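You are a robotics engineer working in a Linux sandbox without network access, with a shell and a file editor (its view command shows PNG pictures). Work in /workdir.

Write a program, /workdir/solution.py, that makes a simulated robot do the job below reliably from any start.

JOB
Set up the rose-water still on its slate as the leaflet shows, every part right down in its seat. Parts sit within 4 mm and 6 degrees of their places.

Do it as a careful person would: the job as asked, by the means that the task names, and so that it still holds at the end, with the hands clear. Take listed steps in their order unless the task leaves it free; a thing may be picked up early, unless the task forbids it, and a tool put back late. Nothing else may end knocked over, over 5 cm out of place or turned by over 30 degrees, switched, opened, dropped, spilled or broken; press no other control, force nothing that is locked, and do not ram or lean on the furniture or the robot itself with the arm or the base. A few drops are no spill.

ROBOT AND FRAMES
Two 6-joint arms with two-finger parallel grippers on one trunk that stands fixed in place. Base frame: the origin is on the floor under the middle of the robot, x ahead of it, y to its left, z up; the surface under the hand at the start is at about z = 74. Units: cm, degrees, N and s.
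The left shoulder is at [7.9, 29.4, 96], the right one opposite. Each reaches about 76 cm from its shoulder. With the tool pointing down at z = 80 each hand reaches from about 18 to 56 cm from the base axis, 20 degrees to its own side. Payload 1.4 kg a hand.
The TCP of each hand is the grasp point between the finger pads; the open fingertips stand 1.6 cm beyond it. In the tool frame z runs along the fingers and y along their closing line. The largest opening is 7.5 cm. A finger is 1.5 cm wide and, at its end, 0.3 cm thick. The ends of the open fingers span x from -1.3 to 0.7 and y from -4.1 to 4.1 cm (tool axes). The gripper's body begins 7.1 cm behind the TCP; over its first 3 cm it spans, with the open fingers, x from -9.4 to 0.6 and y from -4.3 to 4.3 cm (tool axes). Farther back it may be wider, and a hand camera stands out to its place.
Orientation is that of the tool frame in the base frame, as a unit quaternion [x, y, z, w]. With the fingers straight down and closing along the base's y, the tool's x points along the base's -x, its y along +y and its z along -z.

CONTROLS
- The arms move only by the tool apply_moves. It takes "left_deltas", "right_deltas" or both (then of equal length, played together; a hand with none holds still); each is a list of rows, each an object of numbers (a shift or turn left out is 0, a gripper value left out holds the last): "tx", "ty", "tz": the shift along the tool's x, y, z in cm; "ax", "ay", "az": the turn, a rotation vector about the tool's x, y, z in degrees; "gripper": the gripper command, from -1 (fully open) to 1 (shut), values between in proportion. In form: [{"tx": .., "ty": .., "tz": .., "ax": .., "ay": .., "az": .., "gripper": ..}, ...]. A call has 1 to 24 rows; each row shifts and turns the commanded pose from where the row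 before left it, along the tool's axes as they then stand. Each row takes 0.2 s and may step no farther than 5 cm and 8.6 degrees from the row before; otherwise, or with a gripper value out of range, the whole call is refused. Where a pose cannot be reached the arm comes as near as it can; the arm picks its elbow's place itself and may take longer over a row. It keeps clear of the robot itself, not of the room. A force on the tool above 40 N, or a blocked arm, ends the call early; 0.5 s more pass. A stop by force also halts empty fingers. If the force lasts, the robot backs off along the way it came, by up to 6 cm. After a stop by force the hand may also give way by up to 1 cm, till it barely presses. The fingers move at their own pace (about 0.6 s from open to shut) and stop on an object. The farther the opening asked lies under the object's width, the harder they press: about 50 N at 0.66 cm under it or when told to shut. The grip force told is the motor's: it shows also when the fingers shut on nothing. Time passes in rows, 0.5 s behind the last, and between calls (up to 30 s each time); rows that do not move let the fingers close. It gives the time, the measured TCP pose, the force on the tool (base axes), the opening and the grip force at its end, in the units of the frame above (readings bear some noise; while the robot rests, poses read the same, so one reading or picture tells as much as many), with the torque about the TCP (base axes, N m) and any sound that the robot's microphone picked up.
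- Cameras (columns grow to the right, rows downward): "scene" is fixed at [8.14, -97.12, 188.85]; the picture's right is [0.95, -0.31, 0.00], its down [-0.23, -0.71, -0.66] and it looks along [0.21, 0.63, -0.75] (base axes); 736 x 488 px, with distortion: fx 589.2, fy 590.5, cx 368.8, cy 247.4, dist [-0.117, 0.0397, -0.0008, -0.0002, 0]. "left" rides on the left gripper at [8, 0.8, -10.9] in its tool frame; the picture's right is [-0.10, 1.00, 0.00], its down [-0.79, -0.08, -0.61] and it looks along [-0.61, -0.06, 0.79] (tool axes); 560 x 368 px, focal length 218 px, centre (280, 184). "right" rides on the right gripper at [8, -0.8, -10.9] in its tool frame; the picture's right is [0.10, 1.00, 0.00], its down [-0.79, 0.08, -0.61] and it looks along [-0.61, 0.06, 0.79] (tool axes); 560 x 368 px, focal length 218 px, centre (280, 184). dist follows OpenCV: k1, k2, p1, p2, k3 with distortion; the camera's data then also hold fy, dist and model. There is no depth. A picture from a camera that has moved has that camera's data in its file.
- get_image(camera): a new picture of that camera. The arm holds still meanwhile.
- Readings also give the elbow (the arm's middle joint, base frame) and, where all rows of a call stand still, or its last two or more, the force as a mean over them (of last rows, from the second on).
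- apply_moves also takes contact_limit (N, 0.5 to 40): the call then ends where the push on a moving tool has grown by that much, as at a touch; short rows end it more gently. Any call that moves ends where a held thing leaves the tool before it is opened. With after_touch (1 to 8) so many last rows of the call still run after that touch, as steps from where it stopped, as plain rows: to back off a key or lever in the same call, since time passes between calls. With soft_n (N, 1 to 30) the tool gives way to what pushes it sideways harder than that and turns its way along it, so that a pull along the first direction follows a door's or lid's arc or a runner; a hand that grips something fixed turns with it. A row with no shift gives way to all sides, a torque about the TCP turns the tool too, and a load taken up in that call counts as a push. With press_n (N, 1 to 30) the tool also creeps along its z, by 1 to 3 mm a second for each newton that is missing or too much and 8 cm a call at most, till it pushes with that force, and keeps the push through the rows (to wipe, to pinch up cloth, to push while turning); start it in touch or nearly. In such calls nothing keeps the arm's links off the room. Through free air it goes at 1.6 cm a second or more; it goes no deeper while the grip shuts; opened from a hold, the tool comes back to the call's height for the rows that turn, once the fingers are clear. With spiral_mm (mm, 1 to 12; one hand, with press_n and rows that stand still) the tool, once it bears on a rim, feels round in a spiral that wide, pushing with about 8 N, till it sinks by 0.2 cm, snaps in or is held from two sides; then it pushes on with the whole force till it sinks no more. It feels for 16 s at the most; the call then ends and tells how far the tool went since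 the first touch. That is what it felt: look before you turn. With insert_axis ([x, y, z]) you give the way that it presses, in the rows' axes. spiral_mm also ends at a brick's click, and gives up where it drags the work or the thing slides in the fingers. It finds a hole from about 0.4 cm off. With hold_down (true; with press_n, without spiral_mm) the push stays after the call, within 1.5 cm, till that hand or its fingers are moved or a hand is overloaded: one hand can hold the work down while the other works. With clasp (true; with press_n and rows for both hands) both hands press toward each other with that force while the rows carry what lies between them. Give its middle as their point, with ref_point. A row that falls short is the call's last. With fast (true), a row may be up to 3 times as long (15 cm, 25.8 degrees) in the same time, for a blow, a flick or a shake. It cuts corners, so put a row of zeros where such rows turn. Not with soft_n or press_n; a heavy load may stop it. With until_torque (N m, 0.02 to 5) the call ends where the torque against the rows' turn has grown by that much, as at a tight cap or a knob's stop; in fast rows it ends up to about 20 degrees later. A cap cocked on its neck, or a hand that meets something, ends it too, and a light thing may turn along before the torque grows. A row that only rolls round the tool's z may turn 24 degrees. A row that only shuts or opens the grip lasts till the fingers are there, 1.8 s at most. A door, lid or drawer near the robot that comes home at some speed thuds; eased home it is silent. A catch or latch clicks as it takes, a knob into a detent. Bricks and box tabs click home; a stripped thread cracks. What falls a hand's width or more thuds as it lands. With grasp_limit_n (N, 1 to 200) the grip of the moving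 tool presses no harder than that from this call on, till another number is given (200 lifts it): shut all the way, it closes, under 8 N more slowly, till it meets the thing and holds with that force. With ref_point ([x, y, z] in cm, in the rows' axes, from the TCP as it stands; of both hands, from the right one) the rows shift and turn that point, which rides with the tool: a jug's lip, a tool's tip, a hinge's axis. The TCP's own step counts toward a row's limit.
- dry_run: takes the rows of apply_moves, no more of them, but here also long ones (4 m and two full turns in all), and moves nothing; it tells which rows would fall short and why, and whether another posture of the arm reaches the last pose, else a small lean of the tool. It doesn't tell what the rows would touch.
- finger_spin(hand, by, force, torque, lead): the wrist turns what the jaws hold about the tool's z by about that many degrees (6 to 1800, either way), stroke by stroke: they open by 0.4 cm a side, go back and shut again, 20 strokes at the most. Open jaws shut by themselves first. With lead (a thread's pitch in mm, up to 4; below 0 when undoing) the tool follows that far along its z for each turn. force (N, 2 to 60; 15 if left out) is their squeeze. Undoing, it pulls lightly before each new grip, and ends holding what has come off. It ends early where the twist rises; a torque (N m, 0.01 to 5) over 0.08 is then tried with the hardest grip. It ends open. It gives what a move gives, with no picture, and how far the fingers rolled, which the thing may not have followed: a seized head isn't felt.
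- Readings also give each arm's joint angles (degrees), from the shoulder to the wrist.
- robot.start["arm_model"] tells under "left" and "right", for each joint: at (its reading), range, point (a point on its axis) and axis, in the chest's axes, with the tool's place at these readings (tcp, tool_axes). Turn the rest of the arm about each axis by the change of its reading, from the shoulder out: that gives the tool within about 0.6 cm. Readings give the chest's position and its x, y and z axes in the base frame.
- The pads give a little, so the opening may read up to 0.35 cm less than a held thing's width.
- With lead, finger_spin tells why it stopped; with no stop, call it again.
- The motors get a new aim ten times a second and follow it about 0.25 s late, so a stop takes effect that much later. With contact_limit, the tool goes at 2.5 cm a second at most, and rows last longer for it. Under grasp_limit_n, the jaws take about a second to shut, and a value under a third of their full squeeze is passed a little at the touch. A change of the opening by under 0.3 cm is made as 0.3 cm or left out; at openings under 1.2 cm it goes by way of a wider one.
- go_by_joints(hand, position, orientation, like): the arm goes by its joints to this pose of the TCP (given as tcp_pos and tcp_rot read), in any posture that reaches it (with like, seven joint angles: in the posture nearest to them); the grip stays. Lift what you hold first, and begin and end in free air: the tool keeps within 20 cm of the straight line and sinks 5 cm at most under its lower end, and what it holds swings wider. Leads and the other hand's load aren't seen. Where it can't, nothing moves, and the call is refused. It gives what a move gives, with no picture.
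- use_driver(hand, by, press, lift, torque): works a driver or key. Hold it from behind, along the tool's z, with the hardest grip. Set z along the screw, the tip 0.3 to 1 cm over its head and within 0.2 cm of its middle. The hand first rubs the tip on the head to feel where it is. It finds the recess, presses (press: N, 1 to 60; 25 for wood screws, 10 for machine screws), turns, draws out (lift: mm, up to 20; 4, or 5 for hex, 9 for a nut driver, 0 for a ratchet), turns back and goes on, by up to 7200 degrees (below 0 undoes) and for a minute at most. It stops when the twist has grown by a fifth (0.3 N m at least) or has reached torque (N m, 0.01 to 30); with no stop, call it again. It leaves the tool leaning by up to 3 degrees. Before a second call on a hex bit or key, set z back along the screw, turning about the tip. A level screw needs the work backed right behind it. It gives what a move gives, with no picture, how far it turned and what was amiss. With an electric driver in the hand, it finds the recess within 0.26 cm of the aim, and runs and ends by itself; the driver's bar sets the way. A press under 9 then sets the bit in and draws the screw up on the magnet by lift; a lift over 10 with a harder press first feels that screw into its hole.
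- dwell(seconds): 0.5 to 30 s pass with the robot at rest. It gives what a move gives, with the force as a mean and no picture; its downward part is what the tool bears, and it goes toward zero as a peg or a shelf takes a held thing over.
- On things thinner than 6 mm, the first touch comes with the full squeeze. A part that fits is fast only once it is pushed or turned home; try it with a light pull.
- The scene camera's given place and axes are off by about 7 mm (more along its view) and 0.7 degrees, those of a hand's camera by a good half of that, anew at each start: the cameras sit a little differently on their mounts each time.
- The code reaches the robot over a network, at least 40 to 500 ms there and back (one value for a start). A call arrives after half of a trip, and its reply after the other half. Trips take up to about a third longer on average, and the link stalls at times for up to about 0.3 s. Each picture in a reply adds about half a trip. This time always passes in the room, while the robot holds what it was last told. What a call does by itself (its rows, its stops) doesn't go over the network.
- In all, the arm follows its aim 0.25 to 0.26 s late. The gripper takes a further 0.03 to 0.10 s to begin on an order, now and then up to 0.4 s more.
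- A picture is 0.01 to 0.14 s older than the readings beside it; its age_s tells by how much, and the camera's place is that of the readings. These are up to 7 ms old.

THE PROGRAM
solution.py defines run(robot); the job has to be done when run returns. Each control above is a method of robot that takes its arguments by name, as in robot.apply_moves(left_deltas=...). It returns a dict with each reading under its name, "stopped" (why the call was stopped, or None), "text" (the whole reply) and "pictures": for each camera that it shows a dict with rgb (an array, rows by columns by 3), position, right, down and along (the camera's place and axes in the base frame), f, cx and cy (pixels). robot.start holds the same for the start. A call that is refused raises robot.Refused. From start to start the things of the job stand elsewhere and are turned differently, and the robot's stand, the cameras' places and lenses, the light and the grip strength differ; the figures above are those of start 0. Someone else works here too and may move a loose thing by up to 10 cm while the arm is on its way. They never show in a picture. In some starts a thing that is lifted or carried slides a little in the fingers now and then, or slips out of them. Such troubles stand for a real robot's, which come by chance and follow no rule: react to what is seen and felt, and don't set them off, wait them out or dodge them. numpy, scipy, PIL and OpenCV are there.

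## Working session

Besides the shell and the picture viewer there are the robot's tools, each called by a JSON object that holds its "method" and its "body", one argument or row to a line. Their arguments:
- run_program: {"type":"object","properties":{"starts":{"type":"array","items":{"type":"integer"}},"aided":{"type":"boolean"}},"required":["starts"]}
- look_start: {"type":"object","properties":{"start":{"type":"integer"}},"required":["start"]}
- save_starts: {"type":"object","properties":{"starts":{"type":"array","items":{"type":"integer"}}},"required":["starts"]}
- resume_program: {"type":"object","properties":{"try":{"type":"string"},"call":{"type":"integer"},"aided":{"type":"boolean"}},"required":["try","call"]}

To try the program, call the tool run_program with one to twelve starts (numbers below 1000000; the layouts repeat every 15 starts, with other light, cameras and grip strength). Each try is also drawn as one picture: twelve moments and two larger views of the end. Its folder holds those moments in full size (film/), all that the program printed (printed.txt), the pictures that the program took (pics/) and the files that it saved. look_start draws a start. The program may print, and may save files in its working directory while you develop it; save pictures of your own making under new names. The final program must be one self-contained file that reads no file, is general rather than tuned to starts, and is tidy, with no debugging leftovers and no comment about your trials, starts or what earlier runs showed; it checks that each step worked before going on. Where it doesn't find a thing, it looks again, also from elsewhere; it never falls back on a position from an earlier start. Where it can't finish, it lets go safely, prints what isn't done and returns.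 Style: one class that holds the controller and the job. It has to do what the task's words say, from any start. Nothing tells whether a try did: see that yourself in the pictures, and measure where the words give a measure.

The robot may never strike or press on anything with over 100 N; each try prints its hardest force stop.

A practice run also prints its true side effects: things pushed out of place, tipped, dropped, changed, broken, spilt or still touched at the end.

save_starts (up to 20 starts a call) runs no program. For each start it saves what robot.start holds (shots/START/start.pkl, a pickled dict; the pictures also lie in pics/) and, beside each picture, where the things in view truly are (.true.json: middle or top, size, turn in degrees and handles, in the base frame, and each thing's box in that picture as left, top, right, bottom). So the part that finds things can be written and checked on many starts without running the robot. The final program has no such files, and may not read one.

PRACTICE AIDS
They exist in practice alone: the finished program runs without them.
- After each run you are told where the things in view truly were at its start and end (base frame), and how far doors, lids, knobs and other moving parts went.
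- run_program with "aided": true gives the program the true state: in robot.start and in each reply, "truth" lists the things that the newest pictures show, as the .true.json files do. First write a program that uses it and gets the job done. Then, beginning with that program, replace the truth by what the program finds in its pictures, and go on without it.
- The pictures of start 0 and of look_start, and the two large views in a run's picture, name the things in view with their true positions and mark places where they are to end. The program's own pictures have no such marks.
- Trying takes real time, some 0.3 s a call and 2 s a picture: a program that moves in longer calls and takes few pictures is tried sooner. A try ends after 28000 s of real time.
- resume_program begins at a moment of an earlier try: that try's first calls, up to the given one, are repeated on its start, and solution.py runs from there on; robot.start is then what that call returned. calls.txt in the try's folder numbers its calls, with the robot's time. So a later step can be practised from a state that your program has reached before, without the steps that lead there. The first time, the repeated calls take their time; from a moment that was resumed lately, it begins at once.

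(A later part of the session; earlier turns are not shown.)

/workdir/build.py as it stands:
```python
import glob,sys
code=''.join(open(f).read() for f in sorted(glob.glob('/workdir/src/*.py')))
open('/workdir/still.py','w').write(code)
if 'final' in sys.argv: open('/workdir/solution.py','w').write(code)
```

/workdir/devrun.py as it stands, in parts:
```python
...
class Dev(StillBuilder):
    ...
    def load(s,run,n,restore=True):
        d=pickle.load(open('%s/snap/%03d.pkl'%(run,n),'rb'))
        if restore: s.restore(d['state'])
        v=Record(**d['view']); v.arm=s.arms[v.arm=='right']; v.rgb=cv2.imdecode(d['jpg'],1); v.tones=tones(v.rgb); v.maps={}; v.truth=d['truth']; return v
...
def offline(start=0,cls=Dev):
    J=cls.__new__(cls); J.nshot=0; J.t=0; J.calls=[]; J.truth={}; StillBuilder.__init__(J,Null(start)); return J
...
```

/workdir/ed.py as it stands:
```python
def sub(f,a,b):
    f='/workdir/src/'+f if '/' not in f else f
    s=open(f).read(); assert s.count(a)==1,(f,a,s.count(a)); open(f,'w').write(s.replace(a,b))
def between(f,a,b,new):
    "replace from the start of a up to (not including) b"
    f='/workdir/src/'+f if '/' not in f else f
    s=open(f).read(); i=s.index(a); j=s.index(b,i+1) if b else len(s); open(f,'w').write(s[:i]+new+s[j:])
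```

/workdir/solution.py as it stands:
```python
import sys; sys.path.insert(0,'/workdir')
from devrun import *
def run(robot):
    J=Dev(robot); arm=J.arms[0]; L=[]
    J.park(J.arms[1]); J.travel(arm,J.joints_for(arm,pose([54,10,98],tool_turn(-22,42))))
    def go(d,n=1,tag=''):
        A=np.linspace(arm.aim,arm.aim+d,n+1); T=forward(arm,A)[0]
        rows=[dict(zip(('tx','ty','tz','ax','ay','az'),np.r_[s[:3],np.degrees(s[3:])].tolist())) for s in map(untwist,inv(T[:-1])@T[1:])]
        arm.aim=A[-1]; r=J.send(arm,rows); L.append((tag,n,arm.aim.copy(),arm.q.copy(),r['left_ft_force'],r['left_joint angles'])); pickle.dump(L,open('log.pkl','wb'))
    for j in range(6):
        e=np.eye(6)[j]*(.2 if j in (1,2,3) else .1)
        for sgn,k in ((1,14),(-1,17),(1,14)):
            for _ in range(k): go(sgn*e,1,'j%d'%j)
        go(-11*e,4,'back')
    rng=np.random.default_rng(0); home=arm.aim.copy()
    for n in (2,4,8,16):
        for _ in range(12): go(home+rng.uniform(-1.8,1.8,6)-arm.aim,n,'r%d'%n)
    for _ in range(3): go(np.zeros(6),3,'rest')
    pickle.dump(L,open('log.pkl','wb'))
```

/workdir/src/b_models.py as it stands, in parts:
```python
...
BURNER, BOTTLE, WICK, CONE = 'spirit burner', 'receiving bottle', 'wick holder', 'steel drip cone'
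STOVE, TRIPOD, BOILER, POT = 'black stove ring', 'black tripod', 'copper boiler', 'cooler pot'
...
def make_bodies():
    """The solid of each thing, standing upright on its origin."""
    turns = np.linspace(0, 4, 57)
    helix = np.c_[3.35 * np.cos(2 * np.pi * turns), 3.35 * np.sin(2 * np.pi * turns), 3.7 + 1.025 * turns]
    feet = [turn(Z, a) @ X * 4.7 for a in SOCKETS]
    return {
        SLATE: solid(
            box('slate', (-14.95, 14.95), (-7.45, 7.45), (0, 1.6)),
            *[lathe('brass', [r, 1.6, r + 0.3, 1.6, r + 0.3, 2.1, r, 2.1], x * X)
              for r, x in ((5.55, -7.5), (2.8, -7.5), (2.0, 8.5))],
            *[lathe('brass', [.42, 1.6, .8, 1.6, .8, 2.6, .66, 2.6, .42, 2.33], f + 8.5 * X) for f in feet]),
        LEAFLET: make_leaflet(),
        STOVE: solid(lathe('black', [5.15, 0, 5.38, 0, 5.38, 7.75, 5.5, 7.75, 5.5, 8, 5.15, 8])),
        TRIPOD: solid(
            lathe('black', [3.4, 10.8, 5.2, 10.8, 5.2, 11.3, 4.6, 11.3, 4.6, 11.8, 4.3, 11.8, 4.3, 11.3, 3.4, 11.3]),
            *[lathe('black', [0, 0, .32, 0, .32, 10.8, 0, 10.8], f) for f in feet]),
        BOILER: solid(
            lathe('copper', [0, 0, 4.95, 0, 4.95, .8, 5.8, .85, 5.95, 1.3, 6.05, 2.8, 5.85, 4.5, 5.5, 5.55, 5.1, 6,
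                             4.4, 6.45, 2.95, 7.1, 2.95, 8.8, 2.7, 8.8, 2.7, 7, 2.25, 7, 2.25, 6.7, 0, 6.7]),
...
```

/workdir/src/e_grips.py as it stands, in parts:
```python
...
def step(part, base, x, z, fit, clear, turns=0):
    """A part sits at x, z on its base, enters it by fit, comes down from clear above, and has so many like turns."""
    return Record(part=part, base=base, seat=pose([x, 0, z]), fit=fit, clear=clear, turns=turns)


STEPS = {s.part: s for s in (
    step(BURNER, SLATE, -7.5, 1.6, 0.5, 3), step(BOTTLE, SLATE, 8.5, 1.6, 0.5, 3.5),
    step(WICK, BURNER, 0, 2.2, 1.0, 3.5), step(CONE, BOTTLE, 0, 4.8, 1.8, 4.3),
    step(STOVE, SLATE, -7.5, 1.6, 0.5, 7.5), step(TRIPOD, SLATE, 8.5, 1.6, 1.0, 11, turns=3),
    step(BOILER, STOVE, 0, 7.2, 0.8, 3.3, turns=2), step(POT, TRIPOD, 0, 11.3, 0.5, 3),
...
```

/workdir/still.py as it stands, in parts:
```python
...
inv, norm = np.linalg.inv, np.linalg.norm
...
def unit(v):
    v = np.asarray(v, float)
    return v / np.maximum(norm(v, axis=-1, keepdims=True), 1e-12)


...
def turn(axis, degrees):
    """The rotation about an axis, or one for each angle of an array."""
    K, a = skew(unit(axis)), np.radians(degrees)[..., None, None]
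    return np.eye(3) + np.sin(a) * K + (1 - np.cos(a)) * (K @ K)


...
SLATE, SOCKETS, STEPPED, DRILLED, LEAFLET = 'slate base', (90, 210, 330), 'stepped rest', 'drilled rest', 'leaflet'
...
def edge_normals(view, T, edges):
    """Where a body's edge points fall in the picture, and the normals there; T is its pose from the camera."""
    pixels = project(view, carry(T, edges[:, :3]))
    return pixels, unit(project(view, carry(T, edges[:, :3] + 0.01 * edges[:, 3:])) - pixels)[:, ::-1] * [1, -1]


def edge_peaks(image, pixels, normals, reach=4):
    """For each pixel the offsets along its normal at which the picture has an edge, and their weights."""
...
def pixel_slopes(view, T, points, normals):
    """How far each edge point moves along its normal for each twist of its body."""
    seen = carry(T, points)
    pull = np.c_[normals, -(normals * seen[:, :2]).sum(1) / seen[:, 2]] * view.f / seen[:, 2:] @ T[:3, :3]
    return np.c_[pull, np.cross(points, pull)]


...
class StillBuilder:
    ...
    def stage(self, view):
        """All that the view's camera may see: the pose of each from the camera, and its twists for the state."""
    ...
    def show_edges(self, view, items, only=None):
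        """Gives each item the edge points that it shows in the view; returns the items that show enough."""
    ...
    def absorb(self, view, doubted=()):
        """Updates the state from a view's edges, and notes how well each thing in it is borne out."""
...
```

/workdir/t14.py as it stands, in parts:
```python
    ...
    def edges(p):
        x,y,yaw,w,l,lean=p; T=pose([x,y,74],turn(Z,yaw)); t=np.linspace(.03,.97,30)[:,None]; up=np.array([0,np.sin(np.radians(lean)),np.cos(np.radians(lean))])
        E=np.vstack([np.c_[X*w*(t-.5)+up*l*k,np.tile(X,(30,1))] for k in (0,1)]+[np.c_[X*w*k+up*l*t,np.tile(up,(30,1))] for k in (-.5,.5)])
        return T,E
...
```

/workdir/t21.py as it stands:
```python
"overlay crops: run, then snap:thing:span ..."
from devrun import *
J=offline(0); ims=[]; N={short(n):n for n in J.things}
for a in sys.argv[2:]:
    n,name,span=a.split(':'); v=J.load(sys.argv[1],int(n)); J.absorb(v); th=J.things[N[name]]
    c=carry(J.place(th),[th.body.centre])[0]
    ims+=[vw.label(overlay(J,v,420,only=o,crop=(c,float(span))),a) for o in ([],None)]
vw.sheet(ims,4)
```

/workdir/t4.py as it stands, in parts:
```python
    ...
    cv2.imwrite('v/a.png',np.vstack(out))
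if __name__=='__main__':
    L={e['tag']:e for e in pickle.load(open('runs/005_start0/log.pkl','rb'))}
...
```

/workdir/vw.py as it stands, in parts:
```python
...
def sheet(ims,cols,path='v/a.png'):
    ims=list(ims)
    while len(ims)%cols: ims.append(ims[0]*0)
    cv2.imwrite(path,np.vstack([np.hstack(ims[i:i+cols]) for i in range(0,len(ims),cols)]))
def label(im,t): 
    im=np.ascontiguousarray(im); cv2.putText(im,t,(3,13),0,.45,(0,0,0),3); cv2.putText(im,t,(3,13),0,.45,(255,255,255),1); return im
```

View /workdir/start0/pics/000_scene.png

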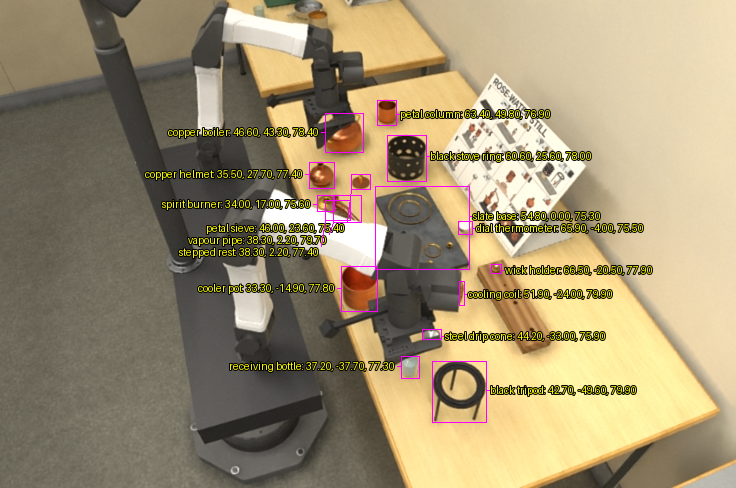

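```bash
cd /workdir && ls runs/010_start0 runs/010_start0/film v; cat runs/010_start0/printed.txt | head -90; cat shots/0/pics/000_scene.true.json | python3 -c "
import json,sys
for o in json.load(sys.stdin)['things']: print({k:v for k,v in o.items() if k not in ('box',)})"
```

```text
runs/010_start0:
calls.txt
film
film.png
pics
printed.txt
snap
solution.py

runs/010_start0/film:
00_0s.png
01_16s.png
02_36s.png
03_52s.png
04_92s.png
05_103s.png
06_129s.png
07_144s.png
08_160s.png
09_180s.png
10_211s.png
11_233s.png

v:
a.png
b.png
m0.png
m1.png
m2.png
m3.png
survey 72 []
spirit burner left 1.1
 look 15 l 0.66/90 
  glide err [ 0.3  -0.03  0.03] 0.3 F [-2.5  1.1  1.8] 
 look 16 l 0.70/114 
  glide err [ 0.15 -0.04  0.04] 0.3 F [-1.3  2.2  1.9] 
 look 17 l 0.70/119 
  glide err [-0.29  0.09  0.1 ] 0.2 F [-1.5  0.5 -1.8] 
 look 18 l 0.70/115 
 width 5.27
 look 19 l 0.66/117 off [-0.59  0.1   2.17] tilt 1.6
 look 20 r off [-0.59  0.1   2.17] tilt 1.6
  glide err [-0.18  0.08 -0.47] 0.3 F [-0.5 -1.8  0.9] off [-0.18  0.1   1.53] tilt 0.4
 look 21 l 0.68/117 off [-0.23  0.06  1.41] tilt 0.5
 look 22 r off [-0.23  0.06  1.41] tilt 0.5
  glide err [ 0.1  -0.06 -0.1 ] 0.1 F [-6.9  2.7  0.6] off [ 0.09 -0.06  0.9 ] tilt 0.1
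 look 23 l 0.69/117 off [ 0.05 -0.1   0.81] tilt 0.1
 look 24 r off [ 0.05 -0.11  0.8 ] tilt 0.1
  glide err [-0.24  0.08 -0.24] 0.4 F [ 2.6 -1.6 -1.5] off [-0.26  0.09  0.76] tilt 0.5
  glide err [ 0.25 -0.11  0.33] 0.5 F [ 1.7 -1.1 -3.1] off [ 0.27 -0.12  1.33] tilt 0.4
  glide err [ 0.07 -0.    0.06] 0.4 F [ 0.6 -1.3 -0.9] off [ 0.08 -0.01  1.07] tilt 0.3
  glide err [-0.12  0.09 -0.03] 0.5 F [-3.8  1.5 -0.3] off [-0.14  0.1   0.96] tilt 0.6
  glide err [ 0.02 -0.07  0.79] 0.4 F [-5.   2.8  7.3] off [ 0.03 -0.07  0.39] tilt 0.4
 look 25 l 0.65/99 off [ 0.06 -0.    0.31] tilt 0.3
 look 26 r off [ 0.06 -0.    0.3 ] tilt 0.3
  glide err [ 0.02 -0.02  0.11] 0.1 F [-4.2  1.1  6.8] off [ 0.08 -0.02  0.42] tilt 0.5
  glide err [ 0.17 -0.09  0.16] 0.8 F [ 4.2 -0.9 -0.9] off [ 0.08 -0.02  0.42] tilt 0.5
 look 27 l 0.60/86 off [ 0.03 -0.04  0.21] tilt 0.5
 look 28 r off [ 0.03 -0.04  0.21] tilt 0.5
receiving bottle right 0.3
 look 29 r 0.65/88 
  glide err [ 0.05 -0.05 -0.13] 0.2 F [-3.  -0.9  2.2] 
 look 30 r 0.63/95 
  glide err [-0.02  0.09 -0.02] 0.3 F [-2.9 -0.1  1.8] 
 look 31 r 0.62/99 
  glide err [-0.11  0.02  0.03] 0.3 F [-0.1  0.1 -3. ] 
 look 32 r 0.63/102 
 width 1.89
 look 33 r 0.63/98 off [ 0.05 -0.03  2.95] tilt 0.9
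 look 34 l off [ 0.05 -0.03  2.95] tilt 0.9
  glide err [-0.19 -0.22 -0.36] 0.5 F [0.9 0.9 1.8] off [-0.25 -0.24  1.64] tilt 0.6
 look 35 r 0.64/101 off [-0.26 -0.08  1.71] tilt 0.7
 look 36 l off [-0.26 -0.08  1.71] tilt 0.7
  glide err [-0.02 -0.08 -0.1 ] 0.1 F [2.  0.6 0.6] off [-0.02 -0.08  0.9 ] tilt 0.1
 look 37 r 0.63/101 off [0.04 0.06 0.93] tilt 0.2
 look 38 l off [0.04 0.06 0.93] tilt 0.2
  glide err [ 0.   -0.01 -0.08] 0.1 F [ 2.8  1.7 -2.2] off [ 0.   -0.02  0.92] tilt 0.1
  glide err [0.05 0.18 0.49] 0.5 F [-1.6 -1.8  3.9] off [0.11 0.19 0.09] tilt 0.5
 look 39 r 0.58/91 off [0.16 0.16 0.15] tilt 0.3
 look 40 l off [0.16 0.16 0.15] tilt 0.3
  glide err [ 0.04 -0.06 -0.03] 0.5 F [-0.8 -0.3  2.3] off [0.25 0.12 0.12] tilt 0.7
  glide err [0.11 0.12 0.35] 0.6 F [ 4.9  3.2 -1. ] off [0.25 0.12 0.12] tilt 0.7
 look 41 r 0.60/82 off [0.22 0.08 0.14] tilt 1.0
 look 42 l off [0.22 0.08 0.14] tilt 1.0
wick holder right 2.5
 look 43 r 0.69/28 
  glide err [ 0.01 -0.07  0.2 ] 0.3 F [-5.4 -1.4  0.5] 
 look 44 r 0.69/35 
  glide err [0.01 0.08 0.02] 0.3 F [-5.9 -1.9  1.4] 
 look 45 r 0.69/33 
  glide err [-0.01 -0.07 -0.44] 0.3 F [-1.2  0.5 -1.6] 
 look 46 r 0.58/39 
 width 2.02
 look 47 r 0.65/42 off [ 0.06 -0.02  3.59] tilt 0.5
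 look 48 l 0.57/8 off [-0.01 -0.12  3.61] tilt 0.5
  glide err [0.22 0.12 0.41] 0.7 F [-6.1 -4.4  0.5] off [0.25 0.13 2.92] tilt 0.7
 look 49 r 0.65/44 off [0.28 0.21 2.95] tilt 0.7
 look 50 l 0.62/8 off [0.26 0.19 2.96] tilt 0.8
  glide err [-0.22 -0.22 -0.26] 0.5 F [-2.7 -1.9  1. ] off [-0.24 -0.22  1.24] tilt 0.4
 look 51 r 0.63/44 off [-0.33 -0.03  1.23] tilt 0.5
 look 52 l 0.56/8 off [-0.32 -0.02  1.22] tilt 0.5
  glide err [ 0.05 -0.05  0.04] 0.5 F [-8.3 -5.3  0.1] off [ 0.03 -0.06  1.54] tilt 0.4
  glide err [-0.05  0.02 -0.09] 0.2 F [ 6.   4.  -0.7] off [-0.04  0.02  1.41] tilt 0.2
  glide err [0.17 0.23 1.19] 1.0 F [-2.1 -2.5  3.3] off [0.21 0.25 0.8 ] tilt 1.0
 look 53 r 0.61/44 off [0.29 0.33 0.84] tilt 1.2
 look 54 l 0.47/6 off [0.28 0.33 0.84] tilt 1.2
  glide err [-0.01 -0.11 -0.07] 0.1 F [-3.3 -3.1  5.1] off [0.28 0.22 0.77] tilt 1.3
  glide err [0.24 0.06 0.37] 0.5 F [ 6.   4.  -1.1] off [0.28 0.22 0.77] tilt 1.3
 look 55 r 0.44/30 off [0.09 0.01 0.19] tilt 4.0
 look 56 l 0.45/15 off [0.1  0.01 0.21] tilt 4.2
{'name': 'spirit burner', 'centre': [34.0, 17.0, 75.6], 'size': [5.4, 5.4, 3.2], 'yaw': -85.0, 'tilt': 0, 'foot_top_z': [74.0, 77.2]}
{'name': 'wick holder', 'centre': [66.5, -20.5, 77.9], 'size': [2.2, 2.2, 2.9], 'yaw': -90.0, 'tilt': 0, 'foot_top_z': [76.4, 79.3]}
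{'name': 'black stove ring', 'centre': [60.6, 25.6, 78.0], 'size': [11.0, 11.0, 8.0], 'yaw': 0.0, 'tilt': 0, 'foot_top_z': [74.0, 82.0]}
{'name': 'copper boiler', 'centre': [46.6, 43.3, 78.4], 'size': [16.6, 12.1, 8.8], 'yaw': -141.0, 'tilt': 0, 'foot_top_z': [74.0, 82.8]}
{'name': 'petal sieve', 'centre': [46.0, 23.6, 75.4], 'size': [5.2, 5.2, 2.8], 'yaw': 92.0, 'tilt': 0, 'foot_top_z': [74.0, 76.8]}
{'name': 'petal column', 'centre': [63.4, 49.8, 76.9], 'size': [6.1, 6.1, 5.8], 'yaw': 87.0, 'tilt': 0, 'foot_top_z': [74.0, 79.8]}
{'name': 'copper helmet', 'centre': [35.5, 27.7, 77.4], 'size': [7.2, 7.2, 6.8], 'yaw': -86.0, 'tilt': 0, 'foot_top_z': [74.0, 80.8]}
{'name': 'receiving bottle', 'centre': [37.2, -37.7, 77.3], 'size': [3.8, 3.8, 6.6], 'yaw': 175.0, 'tilt': 0, 'foot_top_z': [74.0, 80.6]}
{'name': 'steel drip cone', 'centre': [44.2, -33.0, 75.9], 'size': [4.0, 4.0, 3.8], 'yaw': 127.0, 'tilt': 0, 'foot_top_z': [74.0, 77.8]}
{'name': 'black tripod', 'centre': [42.7, -49.6, 79.9], 'size': [10.4, 10.4, 11.8], 'yaw': -137.0, 'tilt': 0, 'foot_top_z': [74.0, 85.8]}
{'name': 'cooler pot', 'centre': [33.3, -14.9, 77.8], 'size': [8.4, 8.4, 7.6], 'yaw': -178.0, 'tilt': 0, 'foot_top_z': [74.0, 81.6]}
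{'name': 'cooling coil', 'centre': [51.9, -24.0, 79.9], 'size': [7.4, 7.4, 11.8], 'yaw': -92.0, 'tilt': 0, 'foot_top_z': [74.0, 85.8]}
{'name': 'vapour pipe', 'centre': [38.3, 2.2, 79.7], 'size': [17.9, 1.9, 10.1], 'yaw': -65.0, 'tilt': 0, 'foot_top_z': [74.6, 84.8]}
{'name': 'dial thermometer', 'centre': [65.9, -4.0, 75.5], 'size': [3.5, 3.5, 3.1], 'yaw': -69.0, 'tilt': 0, 'foot_top_z': [74.0, 77.1]}
{'name': 'stepped rest', 'centre': [38.3, 2.2, 77.4], 'size': [20.4, 4.8, 6.8], 'yaw': -65.0, 'tilt': 0, 'foot_top_z': [74.0, 80.8]}
{'name': 'slate base', 'centre': [54.8, 0.0, 75.3], 'size': [30.0, 15.0, 2.6], 'yaw': -90.0, 'tilt': 0, 'foot_top_z': [74.0, 76.6]}
```

```bash
cd /workdir
cat > t22.py <<'E'
"per-ring (r,z) residual fit of a thing's model over logged views: run thing views..."
from devrun import *
def edge_rows(J,run,name,ns):
    rows=[]
    for n in ns:
        v=J.load(run,n)
        if J.things[name].T is None: continue
        J.absorb(v); it=[i for i in J.show_edges(v,J.stage(v)) if i.key==name]
        if not it: continue
        it=it[0]; px,nm=edge_normals(v,it.T,it.edges); off,w=edge_peaks(v.tones,px,nm,3)
        S=pixel_slopes(v,it.T,it.edges[:,:3],nm)[:,:3]
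        rows.append((n,it.edges,S,off,w))
    return rows
if __name__=='__main__':
    J=offline(0); rows=edge_rows(J,sys.argv[1],SLATE,range(19,57))
    E,S,O,W=[np.concatenate([r[k] for r in rows]) for k in (1,2,3,4)]
    ims=[]
    groups=[('ringA',[-7.5,0],5.7),('ringB',[-7.5,0],2.95),('ringC',[8.5,0],2.15)]+[('sock%d'%a,(turn(Z,a)@X*4.7+8.5*X)[:2],.6) for a in SOCKETS[:1]]
    for tag,c,r0 in groups:
        d=E[:,:2]-c; r=norm(d,axis=1); m=(abs(r-r0)<.3)&(E[:,2]>1); sr=(S[:,:2]*unit(d)).sum(1)
        R,Zz=np.meshgrid(np.linspace(r0-.7,r0+.7,71),np.linspace(2.9,1.2,86)); acc=np.zeros(R.shape); cnt=np.zeros(R.shape)
        for i in np.flatnonzero(m):
            sh=(R-r[i])*sr[i]+(Zz-E[i,2])*S[i,2]; ok=abs(sh)<3
            acc+=ok*(W[i]*np.exp(-.5*((O[i]-sh[...,None])/.35)**2)).sum(-1); cnt+=ok
        a=acc/(cnt+30); im=cv2.applyColorMap(np.uint8(255*a/a.max()),cv2.COLORMAP_JET); im=cv2.resize(im,None,fx=4,fy=4)
        pk=np.argwhere((a==maximum_filter(a,5))&(a>.5*a.max())); print(tag,[(round(R[i,j],2),round(Zz[i,j],2),round(a[i,j],2)) for i,j in pk])
        ims.append(vw.label(im,tag))
    vw.sheet(ims,4)
    for tag,m,ax in (('top x',(abs(abs(E[:,0])-14.95)<.01)&(E[:,2]>1.5),0),('top y',(abs(abs(E[:,1])-7.45)<.01)&(E[:,2]>1.5),1),('bot x',(abs(abs(E[:,0])-14.95)<.01)&(E[:,2]<.1),0),('bot y',(abs(abs(E[:,1])-7.45)<.01)&(E[:,2]<.1),1)):
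        sr=S[:,ax]*np.sign(E[:,ax]); R,Zz=np.meshgrid(np.linspace(-.4,.4,41),np.linspace(-.4,.4,41)); acc=0
        for i in np.flatnonzero(m): acc=acc+(W[i]*np.exp(-.5*((O[i]-(R*sr[i]+Zz*S[i,2])[...,None])/.5)**2)).sum(-1)
        i,j=np.unravel_index(acc.argmax(),acc.shape); print(tag,m.sum(),R[i,j],Zz[i,j],acc.max()/m.sum())
E
python3 build.py; python3 t22.py runs/010_start0
```

```text
ringA [(np.float64(5.02), np.float64(2.74), np.float64(0.23)), (np.float64(5.12), np.float64(2.58), np.float64(0.24)), (np.float64(5.18), np.float64(2.52), np.float64(0.24)), (np.float64(6.34), np.float64(2.52), np.float64(0.36)), (np.float64(5.0), np.float64(2.34), np.float64(0.28)), (np.float64(5.08), np.float64(2.26), np.float64(0.27)), (np.float64(5.72), np.float64(2.2), np.float64(0.28)), (np.float64(5.26), np.float64(2.14), np.float64(0.24)), (np.float64(5.9), np.float64(2.12), np.float64(0.45)), (np.float64(6.14), np.float64(1.92), np.float64(0.29)), (np.float64(5.6), np.float64(1.9), np.float64(0.41)), (np.float64(5.48), np.float64(1.72), np.float64(0.28)), (np.float64(5.92), np.float64(1.7), np.float64(0.36)), (np.float64(5.76), np.float64(1.54), np.float64(0.3)), (np.float64(6.36), np.float64(1.52), np.float64(0.23)), (np.float64(5.0), np.float64(1.28), np.float64(0.25)), (np.float64(6.38), np.float64(1.26), np.float64(0.28)), (np.float64(5.36), np.float64(1.2), np.float64(0.25))]
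ringB [(np.float64(3.61), np.float64(2.4), np.float64(0.27)), (np.float64(3.55), np.float64(2.38), np.float64(0.28)), (np.float64(3.65), np.float64(2.24), np.float64(0.24)), (np.float64(3.35), np.float64(2.16), np.float64(0.25)), (np.float64(2.87), np.float64(2.08), np.float64(0.31)), (np.float64(3.57), np.float64(2.06), np.float64(0.21)), (np.float64(3.11), np.float64(2.02), np.float64(0.4)), (np.float64(2.65), np.float64(1.9), np.float64(0.22)), (np.float64(2.89), np.float64(1.88), np.float64(0.29)), (np.float64(2.63), np.float64(1.76), np.float64(0.22)), (np.float64(2.55), np.float64(1.7), np.float64(0.21)), (np.float64(3.09), np.float64(1.68), np.float64(0.35)), (np.float64(2.33), np.float64(1.66), np.float64(0.22)), (np.float64(2.49), np.float64(1.66), np.float64(0.21)), (np.float64(2.61), np.float64(1.46), np.float64(0.25)), (np.float64(2.35), np.float64(1.32), np.float64(0.27)), (np.float64(2.59), np.float64(1.3), np.float64(0.3))]
ringC [(np.float64(1.45), np.float64(2.3), np.float64(0.27)), (np.float64(2.29), np.float64(2.06), np.float64(0.42)), (np.float64(2.61), np.float64(1.96), np.float64(0.22)), (np.float64(1.93), np.float64(1.92), np.float64(0.39)), (np.float64(2.39), np.float64(1.78), np.float64(0.32)), (np.float64(1.87), np.float64(1.72), np.float64(0.21)), (np.float64(2.83), np.float64(1.66), np.float64(0.34)), (np.float64(2.23), np.float64(1.62), np.float64(0.3)), (np.float64(1.45), np.float64(1.4), np.float64(0.21))]
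sock90 [(np.float64(0.36), np.float64(2.76), np.float64(0.16)), (np.float64(1.3), np.float64(2.7), np.float64(0.17)), (np.float64(0.34), np.float64(2.64), np.float64(0.15)), (np.float64(0.44), np.float64(2.64), np.float64(0.15)), (np.float64(-0.1), np.float64(2.6), np.float64(0.16)), (np.float64(0.8), np.float64(2.44), np.float64(0.27)), (np.float64(0.06), np.float64(2.4), np.float64(0.18)), (np.float64(-0.1), np.float64(2.3), np.float64(0.22)), (np.float64(0.24), np.float64(2.3), np.float64(0.25)), (np.float64(1.3), np.float64(2.16), np.float64(0.18)), (np.float64(0.54), np.float64(2.14), np.float64(0.15)), (np.float64(1.16), np.float64(1.76), np.float64(0.14)), (np.float64(-0.06), np.float64(1.74), np.float64(0.14)), (np.float64(0.78), np.float64(1.66), np.float64(0.24)), (np.float64(0.42), np.float64(1.56), np.float64(0.16)), (np.float64(0.32), np.float64(1.54), np.float64(0.16)), (np.float64(0.18), np.float64(1.5), np.float64(0.17)), (np.float64(0.1), np.float64(1.48), np.float64(0.16)), (np.float64(-0.08), np.float64(1.42), np.float64(0.17))]
top x 722 0.019999999999999962 -0.020000000000000018 0.49414570369058514
top y 1207 0.019999999999999962 -0.020000000000000018 0.5059343749430163
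bot x 337 0.019999999999999962 0.24 0.6187586010887824
bot y 479 0.019999999999999962 0.24 0.5356352466195342
```

```bash
cd /workdir && python3 - <<'E'
from ed import *
sub('b_models.py',"(-7.45, 7.45), (0, 1.6))","(-7.45, 7.45), (0.4, 1.8))")
sub('b_models.py',"[r, 1.6, r + 0.3, 1.6, r + 0.3, 2.1, r, 2.1]","[r, 1.8, r + 0.3, 1.8, r + 0.3, 2.27, r, 2.27]")
sub('b_models.py',"[.42, 1.6, .8, 1.6, .8, 2.6, .66, 2.6, .42, 2.33]","[.42, 1.8, .8, 1.8, .8, 2.6, .66, 2.6, .42, 2.33]")
sub('e_grips.py',"step(BURNER, SLATE, -7.5, 1.6, 0.5, 3), step(BOTTLE, SLATE, 8.5, 1.6, 0.5, 3.5)","step(BURNER, SLATE, -7.5, 1.8, 0.5, 3), step(BOTTLE, SLATE, 8.5, 1.8, 0.5, 3.5)")
sub('e_grips.py',"step(STOVE, SLATE, -7.5, 1.6, 0.5, 7.5), step(TRIPOD, SLATE, 8.5, 1.6, 1.0, 11, turns=3)","step(STOVE, SLATE, -7.5, 1.8, 0.5, 7.5), step(TRIPOD, SLATE, 8.5, 1.8, 0.8, 11, turns=3)")
E
python3 build.py; python3 t21.py runs/010_start0 19:base:22 33:base:22 20:base:20 34:base:20
```

```text
(no output)
```

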